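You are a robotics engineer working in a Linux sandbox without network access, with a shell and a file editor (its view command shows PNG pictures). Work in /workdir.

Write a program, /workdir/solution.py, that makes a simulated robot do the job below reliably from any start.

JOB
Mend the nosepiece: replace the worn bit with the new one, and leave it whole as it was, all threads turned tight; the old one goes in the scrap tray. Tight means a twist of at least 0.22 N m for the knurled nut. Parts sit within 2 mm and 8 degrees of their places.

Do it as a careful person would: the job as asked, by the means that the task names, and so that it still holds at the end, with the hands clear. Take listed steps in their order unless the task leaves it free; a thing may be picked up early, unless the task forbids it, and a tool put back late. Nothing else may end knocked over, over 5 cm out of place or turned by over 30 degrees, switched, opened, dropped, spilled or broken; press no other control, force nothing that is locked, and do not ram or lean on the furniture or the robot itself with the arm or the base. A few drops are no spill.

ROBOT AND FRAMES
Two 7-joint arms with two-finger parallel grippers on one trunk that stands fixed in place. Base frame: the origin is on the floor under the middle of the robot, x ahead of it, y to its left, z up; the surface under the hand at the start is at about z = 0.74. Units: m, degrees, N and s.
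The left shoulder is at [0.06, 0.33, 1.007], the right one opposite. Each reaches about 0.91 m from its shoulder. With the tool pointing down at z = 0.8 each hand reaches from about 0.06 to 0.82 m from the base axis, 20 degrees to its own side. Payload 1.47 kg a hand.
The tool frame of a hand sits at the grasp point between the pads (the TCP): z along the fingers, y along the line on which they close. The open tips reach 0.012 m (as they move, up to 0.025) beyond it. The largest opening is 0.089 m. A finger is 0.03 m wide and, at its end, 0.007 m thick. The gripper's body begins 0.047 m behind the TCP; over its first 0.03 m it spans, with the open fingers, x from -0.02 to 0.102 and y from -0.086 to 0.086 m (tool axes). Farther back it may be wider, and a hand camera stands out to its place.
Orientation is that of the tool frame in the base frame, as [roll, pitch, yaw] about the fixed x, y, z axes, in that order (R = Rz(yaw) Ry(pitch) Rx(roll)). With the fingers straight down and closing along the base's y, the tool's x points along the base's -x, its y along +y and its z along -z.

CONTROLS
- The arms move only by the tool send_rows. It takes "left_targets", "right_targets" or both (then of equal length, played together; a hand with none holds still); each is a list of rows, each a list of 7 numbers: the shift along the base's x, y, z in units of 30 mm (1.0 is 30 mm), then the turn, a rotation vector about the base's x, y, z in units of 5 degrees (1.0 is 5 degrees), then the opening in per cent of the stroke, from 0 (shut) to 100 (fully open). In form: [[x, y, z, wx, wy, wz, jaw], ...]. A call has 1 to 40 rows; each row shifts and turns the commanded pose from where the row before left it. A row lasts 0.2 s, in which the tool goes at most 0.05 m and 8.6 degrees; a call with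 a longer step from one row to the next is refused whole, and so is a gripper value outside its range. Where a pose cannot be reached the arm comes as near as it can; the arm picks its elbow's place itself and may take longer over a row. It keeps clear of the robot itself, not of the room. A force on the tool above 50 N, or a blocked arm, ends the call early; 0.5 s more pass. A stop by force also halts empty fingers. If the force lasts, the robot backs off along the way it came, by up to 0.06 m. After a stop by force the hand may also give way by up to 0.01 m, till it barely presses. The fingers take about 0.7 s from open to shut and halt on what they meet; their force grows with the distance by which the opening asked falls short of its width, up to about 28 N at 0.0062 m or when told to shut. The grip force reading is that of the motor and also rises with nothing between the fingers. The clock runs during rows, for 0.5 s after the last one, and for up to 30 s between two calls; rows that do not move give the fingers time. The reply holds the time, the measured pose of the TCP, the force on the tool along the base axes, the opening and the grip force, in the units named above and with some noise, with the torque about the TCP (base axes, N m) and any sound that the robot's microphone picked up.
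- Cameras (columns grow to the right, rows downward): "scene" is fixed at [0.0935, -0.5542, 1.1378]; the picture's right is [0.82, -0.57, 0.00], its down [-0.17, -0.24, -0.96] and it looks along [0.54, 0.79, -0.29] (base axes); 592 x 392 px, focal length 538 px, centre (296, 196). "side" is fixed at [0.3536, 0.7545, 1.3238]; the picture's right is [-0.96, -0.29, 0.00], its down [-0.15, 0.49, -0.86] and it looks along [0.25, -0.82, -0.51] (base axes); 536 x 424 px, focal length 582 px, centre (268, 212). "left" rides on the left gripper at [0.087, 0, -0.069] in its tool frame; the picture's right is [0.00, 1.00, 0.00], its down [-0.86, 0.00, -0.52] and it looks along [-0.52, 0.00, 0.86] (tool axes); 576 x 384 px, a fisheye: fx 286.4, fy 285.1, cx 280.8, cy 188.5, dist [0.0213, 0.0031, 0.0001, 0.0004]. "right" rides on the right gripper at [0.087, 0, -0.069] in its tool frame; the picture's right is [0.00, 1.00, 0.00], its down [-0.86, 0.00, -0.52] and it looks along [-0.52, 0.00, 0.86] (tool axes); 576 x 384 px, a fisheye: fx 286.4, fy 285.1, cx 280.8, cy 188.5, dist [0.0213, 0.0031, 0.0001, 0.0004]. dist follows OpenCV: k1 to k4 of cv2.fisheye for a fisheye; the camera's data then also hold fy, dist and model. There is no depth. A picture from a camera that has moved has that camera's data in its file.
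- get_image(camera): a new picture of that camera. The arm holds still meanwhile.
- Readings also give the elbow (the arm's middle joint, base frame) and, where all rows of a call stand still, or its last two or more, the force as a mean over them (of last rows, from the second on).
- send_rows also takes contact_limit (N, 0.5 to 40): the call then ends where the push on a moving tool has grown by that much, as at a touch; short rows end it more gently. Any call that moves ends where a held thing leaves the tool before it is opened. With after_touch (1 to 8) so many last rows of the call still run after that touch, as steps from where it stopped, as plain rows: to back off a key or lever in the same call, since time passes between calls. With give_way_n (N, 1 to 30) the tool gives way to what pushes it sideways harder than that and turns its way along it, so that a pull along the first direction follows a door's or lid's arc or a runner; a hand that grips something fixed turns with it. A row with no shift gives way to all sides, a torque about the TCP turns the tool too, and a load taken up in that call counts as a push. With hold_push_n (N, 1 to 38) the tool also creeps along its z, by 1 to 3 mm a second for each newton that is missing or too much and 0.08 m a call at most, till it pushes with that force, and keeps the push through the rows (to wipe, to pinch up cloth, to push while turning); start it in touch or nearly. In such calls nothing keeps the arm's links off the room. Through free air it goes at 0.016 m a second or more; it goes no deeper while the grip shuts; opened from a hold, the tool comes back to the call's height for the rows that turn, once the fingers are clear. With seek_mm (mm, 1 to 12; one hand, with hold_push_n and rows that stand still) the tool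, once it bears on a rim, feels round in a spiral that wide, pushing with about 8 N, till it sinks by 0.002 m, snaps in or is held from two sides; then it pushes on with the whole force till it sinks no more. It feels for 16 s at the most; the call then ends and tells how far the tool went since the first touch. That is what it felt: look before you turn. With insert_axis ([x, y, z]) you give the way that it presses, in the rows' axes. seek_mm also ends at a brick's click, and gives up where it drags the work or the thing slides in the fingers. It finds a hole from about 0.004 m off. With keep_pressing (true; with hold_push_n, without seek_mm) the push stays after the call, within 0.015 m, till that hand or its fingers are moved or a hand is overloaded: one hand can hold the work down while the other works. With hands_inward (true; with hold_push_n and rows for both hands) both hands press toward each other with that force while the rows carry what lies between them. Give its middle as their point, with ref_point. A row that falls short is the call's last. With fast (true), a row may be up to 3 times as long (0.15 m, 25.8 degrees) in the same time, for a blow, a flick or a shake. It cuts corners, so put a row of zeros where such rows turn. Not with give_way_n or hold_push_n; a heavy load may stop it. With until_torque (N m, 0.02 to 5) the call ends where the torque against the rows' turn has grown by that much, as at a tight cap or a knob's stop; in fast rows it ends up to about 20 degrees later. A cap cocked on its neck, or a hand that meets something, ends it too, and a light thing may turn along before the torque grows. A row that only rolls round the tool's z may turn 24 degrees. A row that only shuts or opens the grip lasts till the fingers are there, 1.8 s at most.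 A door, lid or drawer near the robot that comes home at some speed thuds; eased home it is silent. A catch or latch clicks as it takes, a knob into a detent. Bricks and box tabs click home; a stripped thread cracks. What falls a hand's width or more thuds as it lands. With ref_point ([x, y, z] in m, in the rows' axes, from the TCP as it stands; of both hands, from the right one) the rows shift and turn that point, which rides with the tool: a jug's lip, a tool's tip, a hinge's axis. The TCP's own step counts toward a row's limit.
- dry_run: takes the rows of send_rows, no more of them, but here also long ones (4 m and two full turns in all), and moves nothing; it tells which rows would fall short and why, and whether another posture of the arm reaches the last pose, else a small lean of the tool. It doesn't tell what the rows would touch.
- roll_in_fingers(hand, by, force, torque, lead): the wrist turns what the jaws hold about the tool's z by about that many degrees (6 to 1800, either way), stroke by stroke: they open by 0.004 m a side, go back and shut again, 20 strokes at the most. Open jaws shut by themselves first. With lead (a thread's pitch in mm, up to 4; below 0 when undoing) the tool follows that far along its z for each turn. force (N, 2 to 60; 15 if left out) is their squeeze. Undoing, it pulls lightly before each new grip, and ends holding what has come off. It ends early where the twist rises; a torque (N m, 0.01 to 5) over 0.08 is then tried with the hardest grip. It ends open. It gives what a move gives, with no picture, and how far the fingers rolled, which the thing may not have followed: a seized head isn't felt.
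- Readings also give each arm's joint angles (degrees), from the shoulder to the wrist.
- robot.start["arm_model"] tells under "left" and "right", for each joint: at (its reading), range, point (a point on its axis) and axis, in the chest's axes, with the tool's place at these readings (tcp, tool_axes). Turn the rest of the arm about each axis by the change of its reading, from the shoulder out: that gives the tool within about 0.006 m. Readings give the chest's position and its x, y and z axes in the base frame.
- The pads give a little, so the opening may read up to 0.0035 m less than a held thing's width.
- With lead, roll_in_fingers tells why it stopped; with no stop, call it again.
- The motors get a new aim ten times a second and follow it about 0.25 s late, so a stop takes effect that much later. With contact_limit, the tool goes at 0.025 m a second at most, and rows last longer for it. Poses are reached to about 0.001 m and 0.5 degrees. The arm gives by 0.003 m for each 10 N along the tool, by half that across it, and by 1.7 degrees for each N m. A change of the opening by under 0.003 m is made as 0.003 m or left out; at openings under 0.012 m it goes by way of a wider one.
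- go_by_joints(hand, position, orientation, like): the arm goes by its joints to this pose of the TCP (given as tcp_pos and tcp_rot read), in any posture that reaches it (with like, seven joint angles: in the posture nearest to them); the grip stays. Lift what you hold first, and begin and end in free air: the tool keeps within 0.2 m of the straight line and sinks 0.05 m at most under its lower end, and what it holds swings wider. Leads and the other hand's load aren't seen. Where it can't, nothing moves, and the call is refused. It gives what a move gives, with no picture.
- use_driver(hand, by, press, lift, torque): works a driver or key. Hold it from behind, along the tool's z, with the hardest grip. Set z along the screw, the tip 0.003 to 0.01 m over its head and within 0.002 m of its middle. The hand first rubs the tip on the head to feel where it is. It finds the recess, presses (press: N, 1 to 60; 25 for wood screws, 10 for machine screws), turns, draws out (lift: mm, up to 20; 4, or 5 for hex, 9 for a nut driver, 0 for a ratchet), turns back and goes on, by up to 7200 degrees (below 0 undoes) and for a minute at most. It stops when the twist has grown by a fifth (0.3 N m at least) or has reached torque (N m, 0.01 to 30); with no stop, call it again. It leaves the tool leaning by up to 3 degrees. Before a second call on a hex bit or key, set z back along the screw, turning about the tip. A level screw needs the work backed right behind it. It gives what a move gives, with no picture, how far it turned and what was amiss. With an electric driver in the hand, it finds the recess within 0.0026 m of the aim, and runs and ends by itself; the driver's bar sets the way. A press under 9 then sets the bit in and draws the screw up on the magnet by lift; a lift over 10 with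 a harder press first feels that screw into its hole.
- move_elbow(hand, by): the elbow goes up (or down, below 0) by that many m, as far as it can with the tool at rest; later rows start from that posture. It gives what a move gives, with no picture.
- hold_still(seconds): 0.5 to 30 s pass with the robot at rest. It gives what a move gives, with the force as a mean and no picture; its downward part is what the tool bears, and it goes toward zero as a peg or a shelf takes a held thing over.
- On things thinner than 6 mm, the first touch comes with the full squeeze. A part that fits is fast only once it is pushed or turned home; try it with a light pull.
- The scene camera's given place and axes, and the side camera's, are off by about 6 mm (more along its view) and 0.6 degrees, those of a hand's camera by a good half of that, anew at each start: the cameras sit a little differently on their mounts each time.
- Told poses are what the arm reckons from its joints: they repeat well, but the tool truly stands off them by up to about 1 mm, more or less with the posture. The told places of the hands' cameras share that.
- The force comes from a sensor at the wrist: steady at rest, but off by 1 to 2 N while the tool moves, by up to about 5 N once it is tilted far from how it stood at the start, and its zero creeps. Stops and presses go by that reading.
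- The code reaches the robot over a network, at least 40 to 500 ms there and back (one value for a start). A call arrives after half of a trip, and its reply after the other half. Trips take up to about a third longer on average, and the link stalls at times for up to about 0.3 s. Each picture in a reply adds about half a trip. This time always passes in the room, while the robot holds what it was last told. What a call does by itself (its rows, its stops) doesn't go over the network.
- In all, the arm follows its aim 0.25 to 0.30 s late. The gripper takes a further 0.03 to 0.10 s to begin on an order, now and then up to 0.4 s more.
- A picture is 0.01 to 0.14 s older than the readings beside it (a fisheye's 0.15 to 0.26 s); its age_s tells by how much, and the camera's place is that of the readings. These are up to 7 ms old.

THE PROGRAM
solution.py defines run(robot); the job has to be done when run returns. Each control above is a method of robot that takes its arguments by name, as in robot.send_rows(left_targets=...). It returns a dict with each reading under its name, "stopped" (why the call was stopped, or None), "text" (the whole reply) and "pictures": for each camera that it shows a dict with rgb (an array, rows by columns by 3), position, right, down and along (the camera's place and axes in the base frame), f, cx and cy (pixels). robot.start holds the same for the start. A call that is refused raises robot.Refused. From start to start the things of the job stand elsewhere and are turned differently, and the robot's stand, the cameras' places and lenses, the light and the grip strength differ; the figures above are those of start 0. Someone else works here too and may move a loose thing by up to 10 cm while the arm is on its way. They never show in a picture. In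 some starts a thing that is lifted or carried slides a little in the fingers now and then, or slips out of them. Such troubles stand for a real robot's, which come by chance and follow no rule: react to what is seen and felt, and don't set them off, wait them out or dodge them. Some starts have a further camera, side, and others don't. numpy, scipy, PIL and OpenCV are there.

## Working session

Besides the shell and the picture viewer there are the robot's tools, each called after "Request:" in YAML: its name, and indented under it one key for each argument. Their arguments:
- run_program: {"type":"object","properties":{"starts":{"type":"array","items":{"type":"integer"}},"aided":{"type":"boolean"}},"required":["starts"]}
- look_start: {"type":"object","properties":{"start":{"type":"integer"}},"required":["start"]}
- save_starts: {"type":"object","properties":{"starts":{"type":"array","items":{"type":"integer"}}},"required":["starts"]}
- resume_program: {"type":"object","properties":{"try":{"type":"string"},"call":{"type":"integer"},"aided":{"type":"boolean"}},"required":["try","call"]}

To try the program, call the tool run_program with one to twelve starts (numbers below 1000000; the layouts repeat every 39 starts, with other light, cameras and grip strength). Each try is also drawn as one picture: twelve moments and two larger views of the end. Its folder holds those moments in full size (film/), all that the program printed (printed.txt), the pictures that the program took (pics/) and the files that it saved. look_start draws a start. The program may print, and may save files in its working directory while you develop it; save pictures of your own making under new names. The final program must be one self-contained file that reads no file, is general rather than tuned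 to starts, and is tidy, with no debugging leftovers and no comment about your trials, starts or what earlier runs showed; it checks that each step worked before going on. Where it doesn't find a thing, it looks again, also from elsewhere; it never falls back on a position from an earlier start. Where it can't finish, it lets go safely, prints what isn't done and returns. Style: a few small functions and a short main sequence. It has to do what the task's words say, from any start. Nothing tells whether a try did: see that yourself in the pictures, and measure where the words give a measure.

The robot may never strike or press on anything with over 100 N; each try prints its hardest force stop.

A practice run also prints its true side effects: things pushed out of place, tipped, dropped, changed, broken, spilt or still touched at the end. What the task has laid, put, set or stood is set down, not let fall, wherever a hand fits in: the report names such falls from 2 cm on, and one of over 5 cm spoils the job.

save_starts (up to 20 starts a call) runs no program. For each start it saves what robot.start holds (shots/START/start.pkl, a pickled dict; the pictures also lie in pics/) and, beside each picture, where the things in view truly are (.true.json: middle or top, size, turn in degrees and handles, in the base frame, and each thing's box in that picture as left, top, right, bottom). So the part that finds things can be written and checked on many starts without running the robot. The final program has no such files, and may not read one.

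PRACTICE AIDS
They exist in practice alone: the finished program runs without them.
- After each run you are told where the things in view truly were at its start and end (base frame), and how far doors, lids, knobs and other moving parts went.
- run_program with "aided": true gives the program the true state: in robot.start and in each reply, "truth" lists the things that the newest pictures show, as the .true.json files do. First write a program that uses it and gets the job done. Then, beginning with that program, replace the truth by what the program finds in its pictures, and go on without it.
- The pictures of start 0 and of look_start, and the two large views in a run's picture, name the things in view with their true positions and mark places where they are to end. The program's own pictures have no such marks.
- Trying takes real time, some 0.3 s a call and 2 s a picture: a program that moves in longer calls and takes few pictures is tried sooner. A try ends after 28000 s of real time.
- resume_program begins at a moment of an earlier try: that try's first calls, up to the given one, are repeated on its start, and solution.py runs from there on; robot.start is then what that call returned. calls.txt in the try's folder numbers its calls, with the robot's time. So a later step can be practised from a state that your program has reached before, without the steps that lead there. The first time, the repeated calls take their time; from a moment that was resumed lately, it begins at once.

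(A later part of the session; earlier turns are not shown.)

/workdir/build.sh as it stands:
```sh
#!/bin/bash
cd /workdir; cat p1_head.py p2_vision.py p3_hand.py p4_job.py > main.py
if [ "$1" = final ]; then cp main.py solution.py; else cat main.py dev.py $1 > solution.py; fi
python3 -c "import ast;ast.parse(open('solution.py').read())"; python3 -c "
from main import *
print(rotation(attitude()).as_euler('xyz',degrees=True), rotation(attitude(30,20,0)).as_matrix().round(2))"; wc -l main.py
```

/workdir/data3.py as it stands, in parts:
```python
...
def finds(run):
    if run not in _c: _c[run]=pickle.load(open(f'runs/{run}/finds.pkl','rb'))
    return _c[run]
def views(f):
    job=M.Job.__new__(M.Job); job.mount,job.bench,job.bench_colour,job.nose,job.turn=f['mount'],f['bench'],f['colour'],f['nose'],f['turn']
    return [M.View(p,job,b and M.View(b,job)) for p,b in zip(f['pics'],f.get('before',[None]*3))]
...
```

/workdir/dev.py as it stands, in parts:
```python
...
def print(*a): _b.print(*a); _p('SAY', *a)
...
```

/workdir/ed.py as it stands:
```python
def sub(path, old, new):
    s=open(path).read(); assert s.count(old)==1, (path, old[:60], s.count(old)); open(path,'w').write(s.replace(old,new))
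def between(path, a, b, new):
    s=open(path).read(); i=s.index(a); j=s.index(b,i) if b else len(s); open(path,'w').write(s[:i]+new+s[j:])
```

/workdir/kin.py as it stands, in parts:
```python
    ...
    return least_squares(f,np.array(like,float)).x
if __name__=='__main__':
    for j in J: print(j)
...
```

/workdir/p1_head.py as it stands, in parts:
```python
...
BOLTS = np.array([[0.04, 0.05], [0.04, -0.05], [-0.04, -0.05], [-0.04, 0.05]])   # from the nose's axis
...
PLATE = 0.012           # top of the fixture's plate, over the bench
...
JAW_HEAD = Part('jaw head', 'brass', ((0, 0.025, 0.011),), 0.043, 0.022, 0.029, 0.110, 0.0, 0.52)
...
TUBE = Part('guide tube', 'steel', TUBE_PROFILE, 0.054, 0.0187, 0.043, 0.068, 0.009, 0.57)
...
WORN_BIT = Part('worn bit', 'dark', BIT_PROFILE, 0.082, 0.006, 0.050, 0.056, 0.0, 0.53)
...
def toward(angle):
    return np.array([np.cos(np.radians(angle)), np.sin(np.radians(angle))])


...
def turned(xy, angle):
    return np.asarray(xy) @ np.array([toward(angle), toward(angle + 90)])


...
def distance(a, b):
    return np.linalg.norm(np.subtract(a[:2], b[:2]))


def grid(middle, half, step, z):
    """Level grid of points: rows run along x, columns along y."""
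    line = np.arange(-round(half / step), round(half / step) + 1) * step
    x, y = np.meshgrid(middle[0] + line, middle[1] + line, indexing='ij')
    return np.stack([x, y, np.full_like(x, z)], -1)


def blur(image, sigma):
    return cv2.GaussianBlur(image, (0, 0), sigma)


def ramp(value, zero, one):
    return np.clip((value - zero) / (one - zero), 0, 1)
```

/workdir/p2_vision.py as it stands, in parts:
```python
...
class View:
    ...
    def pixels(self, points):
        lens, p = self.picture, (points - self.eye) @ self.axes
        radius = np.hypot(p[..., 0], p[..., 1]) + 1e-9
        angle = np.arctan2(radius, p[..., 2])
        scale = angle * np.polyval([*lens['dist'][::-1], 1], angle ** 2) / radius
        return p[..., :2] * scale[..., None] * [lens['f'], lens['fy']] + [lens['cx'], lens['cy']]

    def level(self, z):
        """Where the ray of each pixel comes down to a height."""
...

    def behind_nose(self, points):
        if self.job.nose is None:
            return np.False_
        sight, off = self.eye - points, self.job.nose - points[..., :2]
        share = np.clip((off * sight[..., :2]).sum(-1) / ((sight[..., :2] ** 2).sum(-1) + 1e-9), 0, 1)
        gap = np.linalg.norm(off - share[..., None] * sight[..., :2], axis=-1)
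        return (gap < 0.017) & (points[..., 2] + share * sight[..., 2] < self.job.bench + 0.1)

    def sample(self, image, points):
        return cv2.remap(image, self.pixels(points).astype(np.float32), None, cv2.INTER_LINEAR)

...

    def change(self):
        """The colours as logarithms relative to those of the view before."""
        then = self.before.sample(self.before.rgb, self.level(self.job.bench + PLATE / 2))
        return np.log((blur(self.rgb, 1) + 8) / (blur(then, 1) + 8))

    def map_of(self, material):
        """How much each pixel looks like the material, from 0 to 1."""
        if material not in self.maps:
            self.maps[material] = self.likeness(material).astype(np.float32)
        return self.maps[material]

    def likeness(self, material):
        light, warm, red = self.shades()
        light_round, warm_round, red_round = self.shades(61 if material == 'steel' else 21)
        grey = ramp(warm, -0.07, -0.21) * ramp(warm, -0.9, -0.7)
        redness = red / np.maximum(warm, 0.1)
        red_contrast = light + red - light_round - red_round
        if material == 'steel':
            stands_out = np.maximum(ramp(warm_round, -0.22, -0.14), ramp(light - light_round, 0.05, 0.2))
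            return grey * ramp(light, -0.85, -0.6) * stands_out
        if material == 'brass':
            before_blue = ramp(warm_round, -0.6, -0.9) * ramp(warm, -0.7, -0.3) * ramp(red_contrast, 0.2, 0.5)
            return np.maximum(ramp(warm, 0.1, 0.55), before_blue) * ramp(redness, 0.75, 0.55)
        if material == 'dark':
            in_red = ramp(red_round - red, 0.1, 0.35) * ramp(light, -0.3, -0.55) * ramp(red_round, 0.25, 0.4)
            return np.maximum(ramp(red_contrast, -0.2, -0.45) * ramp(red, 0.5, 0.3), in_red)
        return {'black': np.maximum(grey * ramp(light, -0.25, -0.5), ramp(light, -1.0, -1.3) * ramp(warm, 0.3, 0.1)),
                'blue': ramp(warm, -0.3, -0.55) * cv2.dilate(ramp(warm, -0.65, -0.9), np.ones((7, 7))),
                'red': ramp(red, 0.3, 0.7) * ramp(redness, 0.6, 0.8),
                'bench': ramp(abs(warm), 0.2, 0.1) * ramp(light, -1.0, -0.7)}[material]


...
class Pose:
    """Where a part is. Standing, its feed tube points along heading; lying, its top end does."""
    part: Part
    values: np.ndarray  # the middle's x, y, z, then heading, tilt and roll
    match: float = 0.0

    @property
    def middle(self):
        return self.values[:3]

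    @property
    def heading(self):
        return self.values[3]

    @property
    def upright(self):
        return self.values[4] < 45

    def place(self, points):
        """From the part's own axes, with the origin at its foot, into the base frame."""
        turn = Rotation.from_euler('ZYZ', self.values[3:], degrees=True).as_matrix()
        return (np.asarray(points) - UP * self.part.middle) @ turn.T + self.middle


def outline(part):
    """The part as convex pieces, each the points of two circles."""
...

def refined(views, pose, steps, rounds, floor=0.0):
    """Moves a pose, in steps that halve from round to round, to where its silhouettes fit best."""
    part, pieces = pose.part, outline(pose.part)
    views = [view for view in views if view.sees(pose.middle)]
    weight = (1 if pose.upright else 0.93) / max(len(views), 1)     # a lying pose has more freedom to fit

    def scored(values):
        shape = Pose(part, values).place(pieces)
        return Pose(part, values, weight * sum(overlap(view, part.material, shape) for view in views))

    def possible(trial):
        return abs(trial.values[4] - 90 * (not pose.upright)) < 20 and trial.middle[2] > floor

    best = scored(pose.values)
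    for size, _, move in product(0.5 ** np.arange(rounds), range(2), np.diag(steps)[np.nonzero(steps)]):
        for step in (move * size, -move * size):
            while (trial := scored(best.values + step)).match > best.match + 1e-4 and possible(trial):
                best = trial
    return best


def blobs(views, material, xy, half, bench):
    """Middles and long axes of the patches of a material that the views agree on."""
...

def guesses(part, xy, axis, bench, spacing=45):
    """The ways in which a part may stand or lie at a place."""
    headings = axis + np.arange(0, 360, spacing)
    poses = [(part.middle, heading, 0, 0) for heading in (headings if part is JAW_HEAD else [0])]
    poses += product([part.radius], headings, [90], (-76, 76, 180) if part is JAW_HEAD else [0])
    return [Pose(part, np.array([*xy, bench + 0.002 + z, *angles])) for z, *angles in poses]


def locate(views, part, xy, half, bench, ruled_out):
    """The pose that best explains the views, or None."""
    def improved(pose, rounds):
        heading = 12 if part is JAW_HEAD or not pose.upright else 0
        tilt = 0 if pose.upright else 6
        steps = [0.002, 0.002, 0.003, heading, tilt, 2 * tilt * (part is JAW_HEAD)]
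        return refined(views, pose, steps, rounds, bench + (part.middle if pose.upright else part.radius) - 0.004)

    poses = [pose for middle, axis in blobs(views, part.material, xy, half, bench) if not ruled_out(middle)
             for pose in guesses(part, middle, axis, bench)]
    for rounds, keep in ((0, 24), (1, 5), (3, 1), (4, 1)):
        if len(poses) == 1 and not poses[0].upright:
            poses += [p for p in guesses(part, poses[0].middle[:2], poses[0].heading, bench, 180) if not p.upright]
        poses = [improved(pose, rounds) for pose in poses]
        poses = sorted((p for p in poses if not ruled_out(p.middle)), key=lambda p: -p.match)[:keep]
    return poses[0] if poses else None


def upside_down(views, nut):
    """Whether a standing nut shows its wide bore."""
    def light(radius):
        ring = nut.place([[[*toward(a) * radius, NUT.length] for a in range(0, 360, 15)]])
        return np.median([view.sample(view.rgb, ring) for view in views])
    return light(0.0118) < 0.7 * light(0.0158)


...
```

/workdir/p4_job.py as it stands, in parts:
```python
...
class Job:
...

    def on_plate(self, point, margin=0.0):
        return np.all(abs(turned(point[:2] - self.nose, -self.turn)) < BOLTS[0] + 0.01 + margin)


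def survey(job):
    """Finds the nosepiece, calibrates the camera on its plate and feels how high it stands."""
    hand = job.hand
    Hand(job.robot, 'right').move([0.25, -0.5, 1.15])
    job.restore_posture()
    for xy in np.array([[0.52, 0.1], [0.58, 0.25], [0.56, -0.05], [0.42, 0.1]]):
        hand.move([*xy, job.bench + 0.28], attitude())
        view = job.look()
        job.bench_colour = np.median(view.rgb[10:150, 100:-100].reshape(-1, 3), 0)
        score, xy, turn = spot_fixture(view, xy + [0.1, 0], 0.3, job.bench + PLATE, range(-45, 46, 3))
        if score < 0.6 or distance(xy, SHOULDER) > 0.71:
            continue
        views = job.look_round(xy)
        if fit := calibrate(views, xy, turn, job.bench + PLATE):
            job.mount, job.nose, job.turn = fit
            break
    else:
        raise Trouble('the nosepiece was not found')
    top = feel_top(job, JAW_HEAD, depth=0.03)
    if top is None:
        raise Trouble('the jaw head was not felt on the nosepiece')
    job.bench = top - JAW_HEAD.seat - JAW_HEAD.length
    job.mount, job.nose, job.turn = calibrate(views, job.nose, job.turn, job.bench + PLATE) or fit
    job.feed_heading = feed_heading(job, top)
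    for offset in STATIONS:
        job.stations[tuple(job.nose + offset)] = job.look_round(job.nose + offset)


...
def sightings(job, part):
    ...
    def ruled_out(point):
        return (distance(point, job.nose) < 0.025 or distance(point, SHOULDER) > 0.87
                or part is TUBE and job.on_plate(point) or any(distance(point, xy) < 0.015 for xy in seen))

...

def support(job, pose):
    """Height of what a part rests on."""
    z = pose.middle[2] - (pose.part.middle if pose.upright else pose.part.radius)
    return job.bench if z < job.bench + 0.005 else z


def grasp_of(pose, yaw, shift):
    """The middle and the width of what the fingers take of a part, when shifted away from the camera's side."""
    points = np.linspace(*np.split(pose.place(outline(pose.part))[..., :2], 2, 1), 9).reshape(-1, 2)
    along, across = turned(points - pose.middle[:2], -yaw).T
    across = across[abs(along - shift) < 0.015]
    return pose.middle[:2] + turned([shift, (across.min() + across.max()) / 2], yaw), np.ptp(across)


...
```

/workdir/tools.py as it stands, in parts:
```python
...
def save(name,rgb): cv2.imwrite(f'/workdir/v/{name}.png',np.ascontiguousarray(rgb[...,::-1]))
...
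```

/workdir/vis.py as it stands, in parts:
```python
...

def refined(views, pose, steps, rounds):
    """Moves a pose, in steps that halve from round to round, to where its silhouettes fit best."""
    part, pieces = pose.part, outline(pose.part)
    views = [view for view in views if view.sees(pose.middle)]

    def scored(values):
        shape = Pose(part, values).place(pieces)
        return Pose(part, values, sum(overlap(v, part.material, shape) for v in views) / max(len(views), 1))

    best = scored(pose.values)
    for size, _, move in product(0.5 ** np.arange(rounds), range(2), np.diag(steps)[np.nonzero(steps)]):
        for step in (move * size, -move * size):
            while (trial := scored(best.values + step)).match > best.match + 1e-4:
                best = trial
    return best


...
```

```bash
cd /workdir && cat > e3.py <<'EOF'
from ed import *
sub('p2_vision.py','''        """The colours as logarithms relative to those of the view before."""
        then = self.before.sample(self.before.rgb, self.level(self.job.bench + PLATE / 2))
        return np.log((blur(self.rgb, 1) + 8) / (blur(then, 1) + 8))
''','''        """The colours as logarithms relative to those of the view before."""
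        then = self.before.sample(self.before.rgb, self.level(self.job.bench + PLATE / 2))
        return np.log((blur(self.rgb, 1) + 8) / (blur(then, 1) + 8))
''')
sub('p2_vision.py','''            self.maps[material] = self.likeness(material).astype(np.float32)
''','''            new = ramp(abs(self.change()).max(-1), 0.08, 0.2) if self.before and material not in ('brass', 'bench') else 1
            self.maps[material] = np.float32(self.likeness(material) * new)
''')
sub('p2_vision.py','''            return grey * ramp(light, -0.85, -0.6) * stands_out
''','''            return grey * ramp(light, -0.85, -0.6) * (1 if self.before else stands_out)
''')
EOF
python3 e3.py && ./build.sh s_exp.py && cat > t17.py <<'EOF'
import sys,time; from data3 import *
from multiprocessing import Pool
def one(a):
    f,vs,part=get(a); t=f['truth'][part.name]; c=np.array(t['centre']); nose=f['nose']
    t0=time.time()
    ro=lambda p: M.distance(p,nose)<0.025
    p=M.locate(vs,part,f['xy'],0.15,f['bench'],ro)
    d=M.locate(vs,part,f['xy'],0.15,f['bench'],lambda p: ro(p) or M.distance(p,c)<0.012+part.length/2)
    e=p and np.round((p.place([0,0,part.length/2])-c)*1000)
    return f"{a:32s} off {np.round((c-[*f['xy'],f['bench']])*1000)} y{t['yaw']:.0f} t{t['tilt']:.0f} | "+(f"m {p.match:.2f} e {e} {np.round(p.values[3:5])}" if p else 'None')+(f" | decoy {d.match:.2f} {np.round((d.middle-[*nose,f['bench']])*1000)} t{d.values[4]:.0f}" if d else '')
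if __name__=='__main__':
    name=sys.argv[1]; jobs=[]
    for r in sorted(glob.glob('runs/'+(sys.argv[2] if len(sys.argv)>2 else '034')+'*')):
        r=r[5:]
        jobs+=[f'{r},{name},{i}' for i,f in enumerate([f for f in finds(r) if f['part']==name]) if f['before'][0] is not None]
    with Pool(2) as pool:
        for s in pool.imap(one,jobs): print(s.replace(name,'').replace('start','').replace('. ',' ').replace('.]',']'))
EOF
for n in "guide tube" "knurled nut" "return spring" "worn bit"; do echo == $n; python3 t17.py "$n" | tr -s ' '; done
```

```text
[1.80000000e+02 1.27222187e-14 1.80000000e+02] [[-0.81 -0.47  0.34]
 [-0.5   0.87  0.  ]
 [-0.3  -0.17 -0.94]]
1150 main.py
== guide tube
034_1,,0 off [92 17 12] y-13 t95 | m 0.62 e [-0 1 0] [447 84]
034_10,,0 off [-18 42 37] y-154 t0 | m 0.54 e [ 2 5 -12] [0 0] | decoy 0.09 [ 36 150 17] t87
034_13,,0 off [134 37 11] y-173 t95 | m 0.67 e [ 1 -1 4] [103 90]
034_16,,0 off [ 86 -17 12] y88 t95 | m 0.55 e [1 1 0] [ 0 96] | decoy 0.26 [34 15 28] t74
034_17,,0 off [89 15 12] y-55 t95 | m 0.59 e [1 1 3] [29 92] | decoy 0.46 [-39 -20 24] t0
034_18,,0 off [ 14 -68 17] y-126 t112 | m 0.52 e [ 2 31 18] [0 0] | decoy 0.05 [-67 196 11] t90
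034_2,,0 off [ -43 -125 12] y101 t95 | m 0.70 e [-0 -1 1] [175 94]
034_3,,0 off [-29 32 38] y-134 t0 | m 0.54 e [ -8 6 -14] [0 0] | decoy 0.06 [ 63 168 11] t87
034_5,,0 off [-35 24 38] y-100 t0 | m 0.52 e [ 2 8 -27] [163 72] | decoy 0.44 [ 33 125 9] t70
== knurled nut
034_1,,0 off [ -8 -110 10] y19 t180 | m 0.89 e [ 1 0 -0] [0 0] | decoy 0.04 [ 128 -145 24] t84
034_1,,1 off [22 60 10] y19 t180 | m 0.88 e [-1 1 -0] [0 0]
034_10,,0 off [93 11 9] y76 t180 | m 0.89 e [ 0 -1 1] [0 0]
034_10,,1 off [ 83 -179 9] y76 t180 | None
034_13,,0 off [7 1 9] y-8 t0 | m 0.79 e [-0 -1 3] [0 0]
034_13,,1 off [ -23 -169 9] y-8 t0 | m 0.83 e [ 0 -0 2] [0 0] | decoy 0.02 [ 74 -151 14] t90
034_16,,0 off [21 80 10] y152 t180 | m 0.82 e [0 0 4] [0 0] | decoy 0.08 [ 177 -163 17] t78
034_16,,1 off [ 11 -110 10] y152 t180 | m 0.74 e [ 3 -1 -4] [0 0] | decoy 0.12 [ 36 240 14] t76
034_17,,0 off [-33 -42 20] y-32 t0 | m 0.81 e [1 1 1] [0 0]
034_17,,1 off [ -3 128 20] y-32 t0 | m 0.76 e [ 1 -2 6] [0 0]
034_18,,0 off [-86 -9 10] y-137 t180 | m 0.89 e [-0 -1 1] [0 0] | decoy 0.04 [ -3 -31 14] t88
034_18,,1 off [-56 161 10] y-137 t180 | m 0.88 e [-1 -1 1] [0 0] | decoy 0.11 [ 3 -25 14] t86
034_2,,0 off [-77 81 19] y9 t90 | m 0.79 e [ 0 1 -1] [-81 93]
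034_2,,1 off [ -87 -109 19] y9 t90 | m 0.84 e [-0 -1 -2] [-77 87] | decoy 0.06 [176 98 18] t70
034_3,,0 off [92 20 14] y125 t166 | m 0.84 e [ 1 -0 -1] [0 0] | decoy 0.03 [143 -71 14] t96
034_3,,1 off [ 82 -170 14] y125 t166 | m 0.83 e [ 0 -1 1] [0 0]
034_5,,0 off [ 54 130 18] y-159 t180 | m 0.77 e [-3 -8 5] [0 0]
034_5,,1 off [ 44 -60 18] y-159 t180 | m 0.72 e [-2 1 2] [0 0]
== return spring
034_1,,0 off [ 17 -30 7] y-164 t90 | m 0.70 e [-0 1 -1] [104 93] | decoy 0.22 [ 34 -210 14] t0
034_1,,1 off [ -13 -200 7] y-164 t90 | None
034_10,,0 off [-81 42 6] y-95 t90 | m 0.73 e [-1 -1 1] [172 110] | decoy 0.20 [ 34 -114 7] t0
034_10,,1 off [ -91 -148 6] y-95 t90 | m 0.67 e [ 1 -1 1] [348 90]
034_13,,0 off [-63 -60 19] y-155 t0 | m 0.76 e [ 1 -1 0] [0 0]
034_13,,1 off [-53 130 19] y-155 t0 | m 0.81 e [ 1 -0 -0] [0 0]
034_16,,0 off [-65 26 12] y-108 t0 | m 0.87 e [1 1 0] [0 0]
034_16,,1 off [ -75 -164 12] y-108 t0 | m 0.69 e [2 1 3] [0 0] | decoy 0.00 [-42 46 8] t90
034_17,,0 off [ 5 42 22] y-169 t0 | m 0.83 e [0 0 1] [0 0]
034_17,,1 off [ -5 -148 22] y-169 t0 | m 0.84 e [ 1 -0 2] [0 0]
034_18,,0 off [-4 73 7] y-180 t90 | m 0.77 e [-1 -1 1] [271 108] | decoy 0.39 [ 113 -137 14] t96
034_18,,1 off [ -14 -117 7] y-180 t90 | m 0.78 e [-0 -1 1] [451 74]
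034_2,,0 off [-4 67 12] y84 t0 | m 0.80 e [-1 -0 0] [0 0] | decoy 0.18 [ 4 -130 8] t0
034_2,,1 off [ -14 -123 12] y84 t0 | m 0.84 e [-0 0 1] [0 0]
034_3,,0 off [ -8 -107 7] y-90 t90 | m 0.74 e [-1 0 1] [359 93] | decoy 0.51 [96 0 17] t0
034_3,,1 off [22 63 7] y-90 t90 | m 0.75 e [0 1 1] [178 86] | decoy 0.50 [96 2 15] t0
034_5,,0 off [58 9 15] y61 t90 | m 0.44 e [-11 -2 14] [321 93] | decoy 0.22 [ 1 -180 24] t0
034_5,,1 off [ 28 -161 15] y61 t90 | m 0.39 e [ -6 5 -10] [207 87] | decoy 0.17 [ 5 -137 7] t0
== worn bit
034_1,,0 off [-125 -31 5] y-147 t93 | m 0.75 e [1 2 2] [301 90] | decoy 0.48 [106 35 8] t106
034_1,,1 off [-135 -221 5] y-147 t93 | m 0.43 e [233 47 3] [275 96] | decoy 0.43 [108 16 7] t96
034_10,,0 off [-23 -54 12] y11 t94 | m 0.53 e [ 1 -2 -1] [282 94] | decoy 0.37 [-101 40 4] t108
034_10,,1 off [-13 136 12] y11 t94 | m 0.57 e [-0 0 0] [283 92] | decoy 0.35 [-101 42 2] t110
034_13,,0 off [-53 -3 8] y122 t93 | m 0.61 e [-7 -4 1] [30 92] | decoy 0.31 [ -19 -168 37] t0
034_13,,1 off [ -83 -173 8] y122 t93 | m 0.46 e [ 31 303 35] [0 0] | decoy 0.46 [-52 129 44] t0
034_16,,0 off [-14 92 10] y-26 t83 | m 0.60 e [-0 1 -1] [62 83] | decoy 0.34 [109 -27 7] t90
034_16,,1 off [-44 -78 10] y-26 t83 | m 0.53 e [1 1 0] [60 82] | decoy 0.35 [-65 26 37] t0
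034_17,,0 off [-26 3 21] y-15 t72 | m 0.49 e [ 0 -1 0] [68 71] | decoy 0.16 [-33 -43 63] t0
034_17,,1 off [ -56 -167 21] y-15 t72 | m 0.52 e [ 62 209 21] [0 0] | decoy 0.52 [ 5 42 41] t0
034_18,,0 off [-66 43 11] y41 t102 | m 0.32 e [-16 18 -6] [133 110] | decoy 0.28 [-4 69 37] t0
034_18,,1 off [ -76 -147 11] y41 t102 | m 0.52 e [-8 10 -3] [122 89] | decoy 0.31 [-4 79 37] t0
034_2,,0 off [ 41 -80 5] y-88 t93 | m 0.53 e [ 0 -0 -2] [168 93] | decoy 0.38 [-4 67 37] t0
034_2,,1 off [71 90 5] y-88 t93 | m 0.50 e [ 0 -2 2] [173 84] | decoy 0.31 [ -34 -142 38] t0
034_3,,0 off [-16 47 22] y166 t64 | m 0.43 e [-1 -2 -2] [264 70] | decoy 0.32 [ -4 -105 37] t0
034_3,,1 off [ -26 -143 22] y166 t64 | m 0.53 e [-3 -2 -6] [258 82] | decoy 0.28 [83 36 56] t0
034_5,,0 off [ 82 -11 10] y72 t84 | m 0.50 e [ 1 -1 -1] [-173 82] | decoy 0.33 [ 78 139 7] t108
034_5,,1 off [112 159 10] y72 t84 | m 0.61 e [ 2 0 -3] [183 88] | decoy 0.20 [-46 -20 44] t0
```

```bash
cd /workdir && cat > t18.py <<'EOF'
import sys,time; from data3 import *; from tools import save,grid
out=[]
for a in sys.argv[1:]:
    f,vs,part=get(a); t=f['truth'][part.name]; print(a,t['centre'],t['tilt']); row=[[],[]]
    for v in vs:
        c=np.round(v.pixels(np.array(t['centre']))).astype(int); k=2.5; half=48
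        T=np.float32([[k,0,(half-c[0])*k],[0,k,(half-c[1])*k]])
        for r,im in zip(row,(v.rgb/v.job.bench_colour*[150,140,120],np.repeat(v.map_of(part.material)[...,None],3,2)*255)):
            r.append(cv2.warpAffine(np.clip(im,0,255).astype(np.uint8),T,(240,240),flags=cv2.INTER_CUBIC))
    out.append(np.hstack(row[0]+row[1]))
save('ov',grid(out,1))
EOF
python3 t18.py "034_start10,guide tube,0" "034_start5,guide tube,0" "034_start18,guide tube,0" "034_start17,guide tube,0"
```

```text
034_start10,guide tube,0 [0.665, 0.246, 0.777] 0
034_start5,guide tube,0 [0.647, 0.128, 0.777] 0
034_start18,guide tube,0 [0.647, -0.014, 0.756] 112
034_start17,guide tube,0 [0.722, 0.07, 0.751] 95
```

View /workdir/v/ov.png

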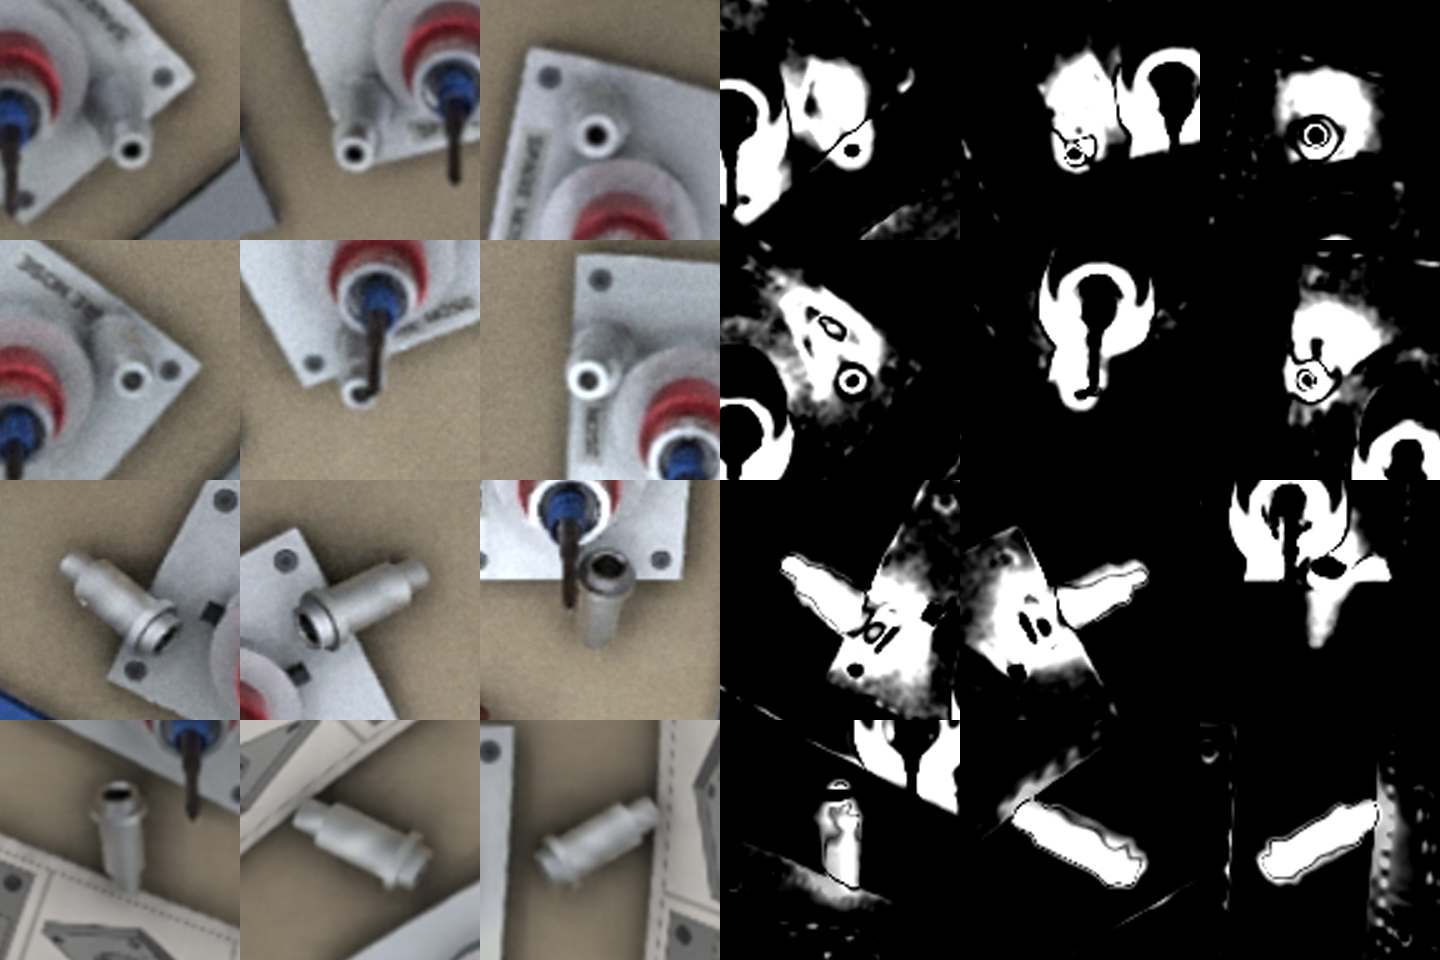

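```bash
cd /workdir && cat > e3.py <<'EOF'
from ed import *
between('p2_vision.py','    def change(self):','    def map_of','''    def change(self):
        """How much each pixel differs from the view before, by more than a shadow or the bared nose would."""
        points = self.level(self.job.bench + PLATE / 2)
        ratio = np.log((blur(self.rgb, 1) + 8) / (blur(self.before.sample(self.before.rgb, points), 1) + 8))
        shaded = np.maximum(ramp(ratio.max(-1), 0.04, 0.12), ramp(ratio.min(-1), -0.2, -0.38))
        return np.maximum(shaded, ramp(np.ptp(ratio, axis=-1), 0.06, 0.14)) * ~self.behind_nose(points, 0.02)

''')
sub('p2_vision.py',"new = ramp(abs(self.change()).max(-1), 0.08, 0.2) if self.before","new = self.change() if self.before")
sub('p2_vision.py',"def behind_nose(self, points):","def behind_nose(self, points, radius=0.017):")
sub('p2_vision.py',"(gap < 0.017)","(gap < radius)")
# floor
sub('p2_vision.py',"def refined(views, pose, steps, rounds, floor=0.0):","def refined(views, pose, steps, rounds):")
sub('p2_vision.py',"    part, pieces = pose.part, outline(pose.part)\n","    part, pieces, job = pose.part, outline(pose.part), views[0].job\n")
sub('p2_vision.py',"        return abs(trial.values[4] - 90 * (not pose.upright)) < 20 and trial.middle[2] > floor\n",
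"        return abs(trial.values[4] - 90 * (not pose.upright)) < 35 and trial.underside > job.floor(trial.middle) - 0.004\n")
sub('p2_vision.py','''    def place(self, points):''','''    @property
    def underside(self):
        """Height of what it rests on, under its middle."""
        return self.middle[2] - (self.part.middle if self.upright else self.part.radius)

    def place(self, points):''')
sub('p2_vision.py',"def guesses(part, xy, axis, bench, spacing=45):","def guesses(part, xy, axis, floor, spacing=45):")
sub('p2_vision.py',"[*xy, bench + 0.002 + z, *angles]","[*xy, floor + 0.002 + z, *angles]")
between('p2_vision.py','def locate(','def upside_down','''def locate(views, part, xy, half, bench, ruled_out):
    """The pose that best explains the views, or None."""
    floor = views[0].job.floor

    def improved(pose, rounds):
        heading = 12 if part is JAW_HEAD or not pose.upright else 0
        tilt = 0 if pose.upright else 6
        return refined(views, pose, [0.002, 0.002, 0.003, heading, tilt, 2 * tilt * (part is JAW_HEAD)], rounds)

    poses = [pose for middle, axis in blobs(views, part.material, xy, half, bench) if not ruled_out(middle)
             for pose in guesses(part, middle, axis, floor(middle)) if not (part is WORN_BIT and pose.upright)]
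    for rounds, keep in ((0, 24), (1, 5), (3, 1), (4, 1)):
        if len(poses) == 1 and not poses[0].upright:
            middle, heading = poses[0].middle[:2], poses[0].heading
            poses += [pose for pose in guesses(part, middle, heading, floor(middle), 180) if not pose.upright]
        poses = [improved(pose, rounds) for pose in poses]
        poses = sorted((p for p in poses if not ruled_out(p.middle)), key=lambda p: -p.match)[:keep]
    return poses[0] if poses else None


''')
between('p4_job.py','    def on_plate(','\n\ndef survey','''    def floor(self, point):
        """Height of the plate or else of the bench at a place."""
        return self.bench + PLATE * np.all(abs(turned(point[:2] - self.nose, -self.turn)) < BOLTS[0] + 0.01)
''')
between('p4_job.py','def support(','def grasp_of','''def support(job, pose):
    """Height of what a part rests on."""
    return job.bench if pose.underside < job.bench + 0.005 else pose.underside


''')
sub('p4_job.py',"or part is TUBE and job.on_plate(point) or any","or any")
EOF
python3 e3.py && ./build.sh s_exp.py && for n in "guide tube"  "worn bit"; do echo == $n; python3 t17.py "$n" | tr -s ' '; done; python3 t18.py "034_start10,guide tube,0" "034_start5,guide tube,0" "034_start18,guide tube,0" "034_start17,guide tube,0"
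```

```text
[1.80000000e+02 1.27222187e-14 1.80000000e+02] [[-0.81 -0.47  0.34]
 [-0.5   0.87  0.  ]
 [-0.3  -0.17 -0.94]]
1159 main.py
== guide tube
034_1,,0 off [92 17 12] y-13 t95 | m 0.69 e [-1 1 4] [ 82 102]
034_10,,0 off [-18 42 37] y-154 t0 | m 0.59 e [ 2 -0 -0] [0 0] | decoy 0.40 [ 166 -113 38] t0
034_13,,0 off [134 37 11] y-173 t95 | m 0.75 e [ 1 -0 5] [104 90] | decoy 0.34 [ 28 -47 21] t124
034_16,,0 off [ 86 -17 12] y88 t95 | m 0.69 e [ 0 0 -0] [ 0 95] | decoy 0.30 [28 34 21] t56
034_17,,0 off [89 15 12] y-55 t95 | m 0.70 e [-0 0 2] [31 93] | decoy 0.41 [-28 -38 21] t111
034_18,,0 off [ 14 -68 17] y-126 t112 | m 0.54 e [0 5 5] [265 109]
034_2,,0 off [ -43 -125 12] y101 t95 | m 0.72 e [ 0 -1 0] [174 92] | decoy 0.34 [28 39 21] t56
034_3,,0 off [-29 32 38] y-134 t0 | m 0.49 e [-0 0 1] [0 0] | decoy 0.12 [ 61 168 11] t124
034_5,,0 off [-35 24 38] y-100 t0 | m 0.47 e [-1 0 2] [0 0] | decoy 0.24 [ 38 132 9] t80
== worn bit
034_1,,0 off [-125 -31 5] y-147 t93 | m 0.74 e [1 2 2] [301 91] | decoy 0.44 [105 22 13] t100
034_1,,1 off [-135 -221 5] y-147 t93 | m 0.51 e [227 60 13] [112 64] | decoy 0.51 [102 29 18] t64
034_10,,0 off [-23 -54 12] y11 t94 | m 0.53 e [ 1 -2 -1] [282 94] | decoy 0.42 [-90 43 7] t124
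034_10,,1 off [-13 136 12] y11 t94 | m 0.60 e [-0 0 0] [283 92] | decoy 0.38 [-95 44 2] t124
034_13,,0 off [-53 -3 8] y122 t93 | m 0.61 e [-7 -4 1] [30 92] | decoy 0.23 [ -15 -171 4] t124
034_13,,1 off [ -83 -173 8] y122 t93 | m 0.41 e [ 33 324 -7] [445 124] | decoy 0.41 [-50 151 2] t124
034_16,,0 off [-14 92 10] y-26 t83 | m 0.61 e [-0 1 -1] [62 83] | decoy 0.36 [ 54 -23 11] t56
034_16,,1 off [-44 -78 10] y-26 t83 | m 0.53 e [-1 -2 -3] [62 80] | decoy 0.32 [54 9 9] t90
034_17,,0 off [-26 3 21] y-15 t72 | m 0.48 e [1 0 1] [68 72] | decoy 0.23 [-37 -31 19] t96
034_17,,1 off [ -56 -167 21] y-15 t72 | m 0.25 e [165 182 -7] [396 124] | decoy 0.25 [109 15 14] t124
034_18,,0 off [-66 43 11] y41 t102 | m 0.35 e [60 44 -9] [100 124] | decoy 0.35 [-6 87 2] t124
034_18,,1 off [ -76 -147 11] y41 t102 | m 0.51 e [-8 9 -3] [122 90] | decoy 0.33 [ 1 62 2] t123
034_2,,0 off [ 41 -80 5] y-88 t93 | m 0.53 e [ 0 -0 -2] [168 93] | decoy 0.36 [ -63 -116 4] t88
034_2,,1 off [71 90 5] y-88 t93 | m 0.52 e [ 0 -1 1] [171 86] | decoy 0.21 [ -37 -138 12] t102
034_3,,0 off [-16 47 22] y166 t64 | m 0.48 e [-0 0 -0] [264 62] | decoy 0.32 [ -26 -105 2] t124
034_3,,1 off [ -26 -143 22] y166 t64 | m 0.53 e [-3 -2 -6] [258 82] | decoy 0.24 [83 31 25] t56
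034_5,,0 off [ 82 -11 10] y72 t84 | m 0.50 e [ 1 -1 -2] [-173 83] | decoy 0.34 [ 60 153 9] t124
034_5,,1 off [112 159 10] y72 t84 | m 0.63 e [-3 -0 -3] [178 97] | decoy 0.21 [-51 -6 21] t88
034_start10,guide tube,0 [0.665, 0.246, 0.777] 0
034_start5,guide tube,0 [0.647, 0.128, 0.777] 0
034_start18,guide tube,0 [0.647, -0.014, 0.756] 112
034_start17,guide tube,0 [0.722, 0.07, 0.751] 95
```

View /workdir/v/ov.png

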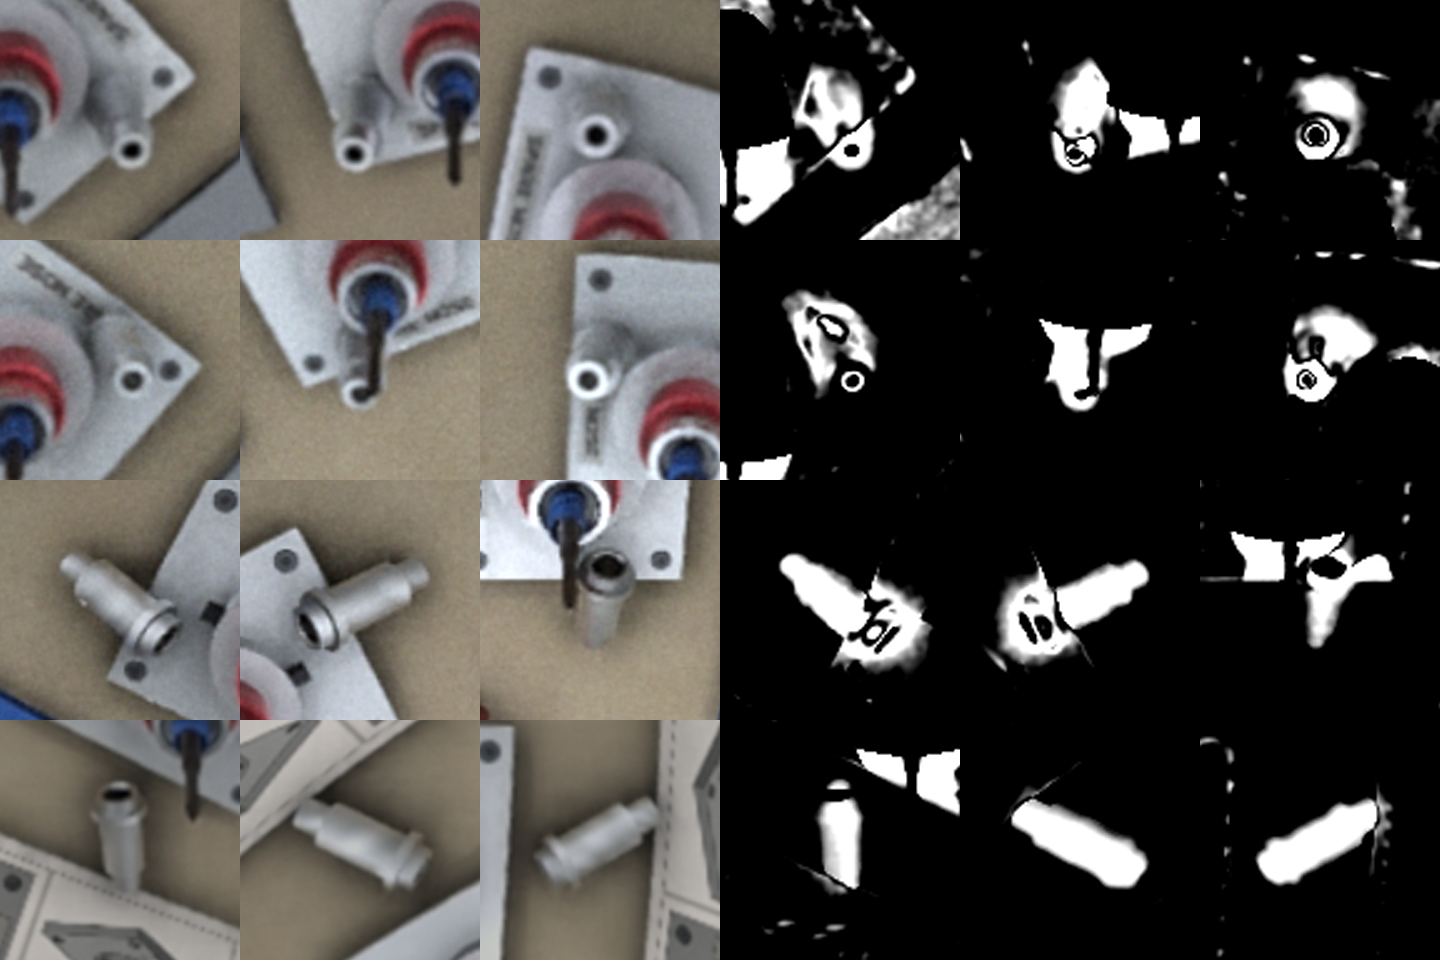

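```bash
cd /workdir && cat > e3.py <<'EOF'
from ed import *
sub('p2_vision.py',"        return abs(trial.values[4] - 90 * (not pose.upright)) < 35 and trial.underside > job.floor(trial.middle) - 0.004\n",
'''        lowest = trial.middle[2] - abs(toward(trial.values[4])[0]) * part.middle
        return (abs(trial.values[4] - 90 * (not pose.upright)) < 35 and lowest > job.bench - 0.004
                and trial.underside > job.floor(trial.middle) - 0.004)
''')
EOF
python3 e3.py && ./build.sh s_exp.py && for n in  "worn bit"; do echo == $n; python3 t17.py "$n" | tr -s ' '; done; python3 t18.py "034_start1,worn bit,0" "034_start18,worn bit,0" "034_start17,worn bit,0" "034_start2,worn bit,0"
```

```text
[1.80000000e+02 1.27222187e-14 1.80000000e+02] [[-0.81 -0.47  0.34]
 [-0.5   0.87  0.  ]
 [-0.3  -0.17 -0.94]]
1161 main.py
== worn bit
034_1,,0 off [-125 -31 5] y-147 t93 | m 0.74 e [1 2 2] [301 91] | decoy 0.44 [105 22 13] t100
034_1,,1 off [-135 -221 5] y-147 t93 | m 0.51 e [227 60 13] [112 64] | decoy 0.51 [102 29 18] t64
034_10,,0 off [-23 -54 12] y11 t94 | m 0.53 e [ 1 -2 -1] [282 94] | decoy 0.36 [-97 42 10] t110
034_10,,1 off [-13 136 12] y11 t94 | m 0.60 e [-0 0 0] [283 92] | decoy 0.29 [-56 37 8] t84
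034_13,,0 off [-53 -3 8] y122 t93 | m 0.61 e [-7 -4 1] [30 92] | decoy 0.22 [ -12 -174 11] t108
034_13,,1 off [ -83 -173 8] y122 t93 | m 0.35 e [ 29 330 1] [455 108] | decoy 0.35 [-54 157 9] t108
034_16,,0 off [-14 92 10] y-26 t83 | m 0.61 e [-0 1 -1] [62 83] | decoy 0.35 [ 50 -32 17] t60
034_16,,1 off [-44 -78 10] y-26 t83 | m 0.51 e [-1 -3 -3] [62 79] | decoy 0.32 [54 9 9] t90
034_17,,0 off [-26 3 21] y-15 t72 | m 0.48 e [1 0 1] [68 72] | decoy 0.23 [-37 -31 19] t96
034_17,,1 off [ -56 -167 21] y-15 t72 | m 0.22 e [165 181 -8] [396 114] | decoy 0.22 [109 14 13] t114
034_18,,0 off [-66 43 11] y41 t102 | m 0.31 e [-15 17 -7] [132 100] | decoy 0.29 [-4 94 4] t101
034_18,,1 off [ -76 -147 11] y41 t102 | m 0.51 e [-8 9 -3] [122 90] | decoy 0.27 [ 2 60 9] t108
034_2,,0 off [ 41 -80 5] y-88 t93 | m 0.53 e [-0 -0 -2] [168 93] | decoy 0.36 [ -63 -116 4] t88
034_2,,1 off [71 90 5] y-88 t93 | m 0.52 e [ 0 -1 1] [171 86] | decoy 0.21 [ -37 -138 12] t102
034_3,,0 off [-16 47 22] y166 t64 | m 0.48 e [-0 0 -0] [264 62] | decoy 0.29 [ -32 -110 3] t99
034_3,,1 off [ -26 -143 22] y166 t64 | m 0.53 e [-3 -2 -6] [258 82] | decoy 0.24 [83 31 25] t56
034_5,,0 off [ 82 -11 10] y72 t84 | m 0.50 e [ 1 -1 -2] [-173 83] | decoy 0.33 [ 80 140 7] t105
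034_5,,1 off [112 159 10] y72 t84 | m 0.63 e [ 1 0 -3] [184 88] | decoy 0.21 [-51 -6 21] t88
034_start1,worn bit,0 [0.508, -0.025, 0.744] 93
034_start18,worn bit,0 [0.567, 0.097, 0.75] 102
034_start17,worn bit,0 [0.577, -0.112, 0.76] 72
034_start2,worn bit,0 [0.674, 0.074, 0.744] 93
```

View /workdir/v/ov.png

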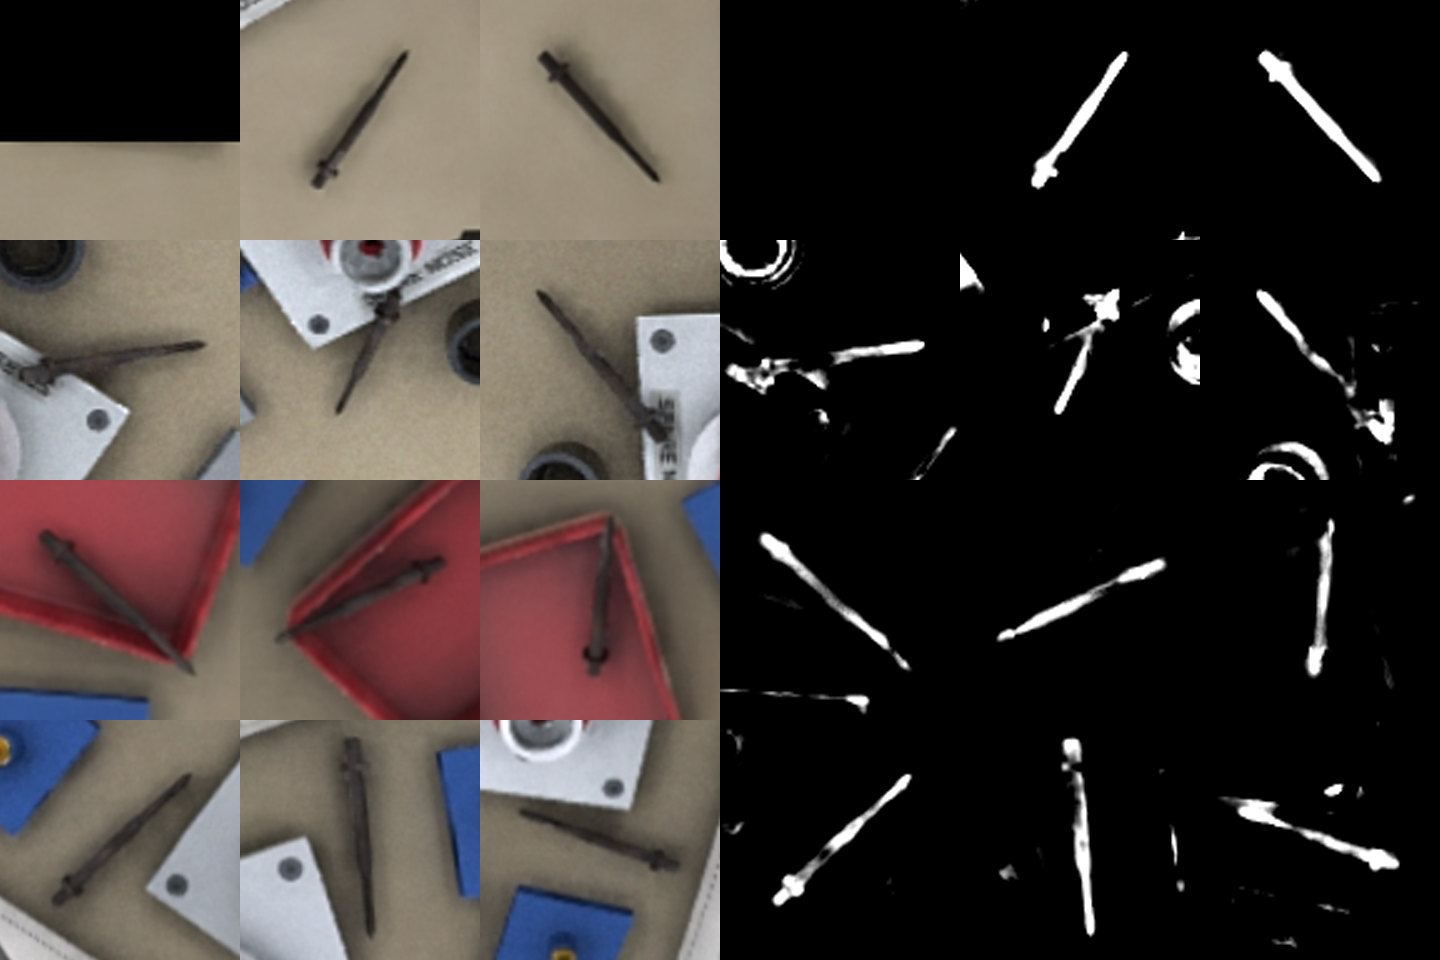

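```bash
cd /workdir && cat > e3.py <<'EOF'
from ed import *
between('p2_vision.py','    def change(self):','    def likeness','''    def map_of(self, material):
        """How much each pixel looks like the material, from 0 to 1."""
        if material not in self.maps:
            compare = self.before and material not in ('brass', 'bench')
            self.maps[material] = np.float32(self.newly_like(material) if compare else self.likeness(material))
        return self.maps[material]

    def newly_like(self, material):
        """The likeness where the picture differs from the one before, by more than a shadow or the bared nose."""
        points = self.level(self.job.bench + PLATE / 2)
        ratio = np.log((blur(self.rgb, 0.8) + 8) / (blur(self.before.sample(self.before.rgb, points), 0.8) + 8))
        shaded = np.maximum(ramp(ratio.max(-1), 0.04, 0.12), ramp(ratio.min(-1), -0.2, -0.38))
        new = np.maximum(shaded, ramp(np.ptp(ratio, axis=-1), 0.06, 0.14)) * ~self.behind_nose(points, 0.02)
        return new * (ramp(ratio[..., 0], -0.35, -0.6) if material == 'dark' else self.likeness(material))

''')
EOF
python3 e3.py && ./build.sh s_exp.py && for n in  "worn bit"; do echo == $n; python3 t17.py "$n" | tr -s ' '; done; python3 t18.py "034_start1,worn bit,0" "034_start18,worn bit,0" "034_start17,worn bit,0" "034_start2,worn bit,0"
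```

```text
[1.80000000e+02 1.27222187e-14 1.80000000e+02] [[-0.81 -0.47  0.34]
 [-0.5   0.87  0.  ]
 [-0.3  -0.17 -0.94]]
1162 main.py
== worn bit
034_1,,0 off [-125 -31 5] y-147 t93 | m 0.61 e [3 0 3] [301 90] | decoy 0.29 [ 7 -114 26] t124
034_1,,1 off [-135 -221 5] y-147 t93 | m 0.32 e [216 71 -2] [428 99] | decoy 0.32 [91 40 3] t99
034_10,,0 off [-23 -54 12] y11 t94 | m 0.56 e [ 1 -1 0] [283 93] | decoy 0.34 [-99 44 9] t108
034_10,,1 off [-13 136 12] y11 t94 | m 0.63 e [-0 1 0] [283 90] | decoy 0.31 [100 8 36] t124
034_13,,0 off [-53 -3 8] y122 t93 | m 0.53 e [-1 -1 -2] [30 88] | decoy 0.29 [ -10 -178 27] t124
034_13,,1 off [ -83 -173 8] y122 t93 | m 0.37 e [ 29 309 11] [122 124] | decoy 0.37 [-54 135 19] t124
034_16,,0 off [-14 92 10] y-26 t83 | m 0.44 e [-13 -24 -3] [243 91] | decoy 0.42 [ 97 -29 7] t100
034_16,,1 off [-44 -78 10] y-26 t83 | m 0.56 e [-1 -3 -3] [62 78] | decoy 0.41 [102 -4 7] t104
034_17,,0 off [-26 3 21] y-15 t72 | m 0.46 e [-0 -5 0] [65 63] | decoy 0.32 [-45 -39 28] t112
034_17,,1 off [ -56 -167 21] y-15 t72 | m 0.32 e [ 13 122 14] [213 124] | decoy 0.32 [-44 -45 35] t124
034_18,,0 off [-66 43 11] y41 t102 | m 0.39 e [-14 16 -7] [131 99] | decoy 0.30 [ -6 100 3] t99
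034_18,,1 off [ -76 -147 11] y41 t102 | m 0.54 e [ 1 -4 -3] [479 84] | decoy 0.31 [ 3 60 10] t110
034_2,,0 off [ 41 -80 5] y-88 t93 | m 0.52 e [-1 1 -1] [168 94] | decoy 0.40 [ -58 -115 4] t90
034_2,,1 off [71 90 5] y-88 t93 | m 0.60 e [-1 0 0] [168 92] | decoy 0.23 [ -3 -137 6] t104
034_3,,0 off [-16 47 22] y166 t64 | m 0.48 e [-0 0 0] [264 61] | decoy 0.29 [115 13 10] t110
034_3,,1 off [ -26 -143 22] y166 t64 | m 0.46 e [0 1 1] [266 59] | decoy 0.34 [105 24 29] t123
034_5,,0 off [ 82 -11 10] y72 t84 | m 0.45 e [-0 -1 0] [-173 84] | decoy 0.33 [ 64 126 32] t123
034_5,,1 off [112 159 10] y72 t84 | m 0.57 e [-0 -1 -3] [178 93] | decoy 0.28 [-52 -14 37] t71
034_start1,worn bit,0 [0.508, -0.025, 0.744] 93
034_start18,worn bit,0 [0.567, 0.097, 0.75] 102
034_start17,worn bit,0 [0.577, -0.112, 0.76] 72
034_start2,worn bit,0 [0.674, 0.074, 0.744] 93
```

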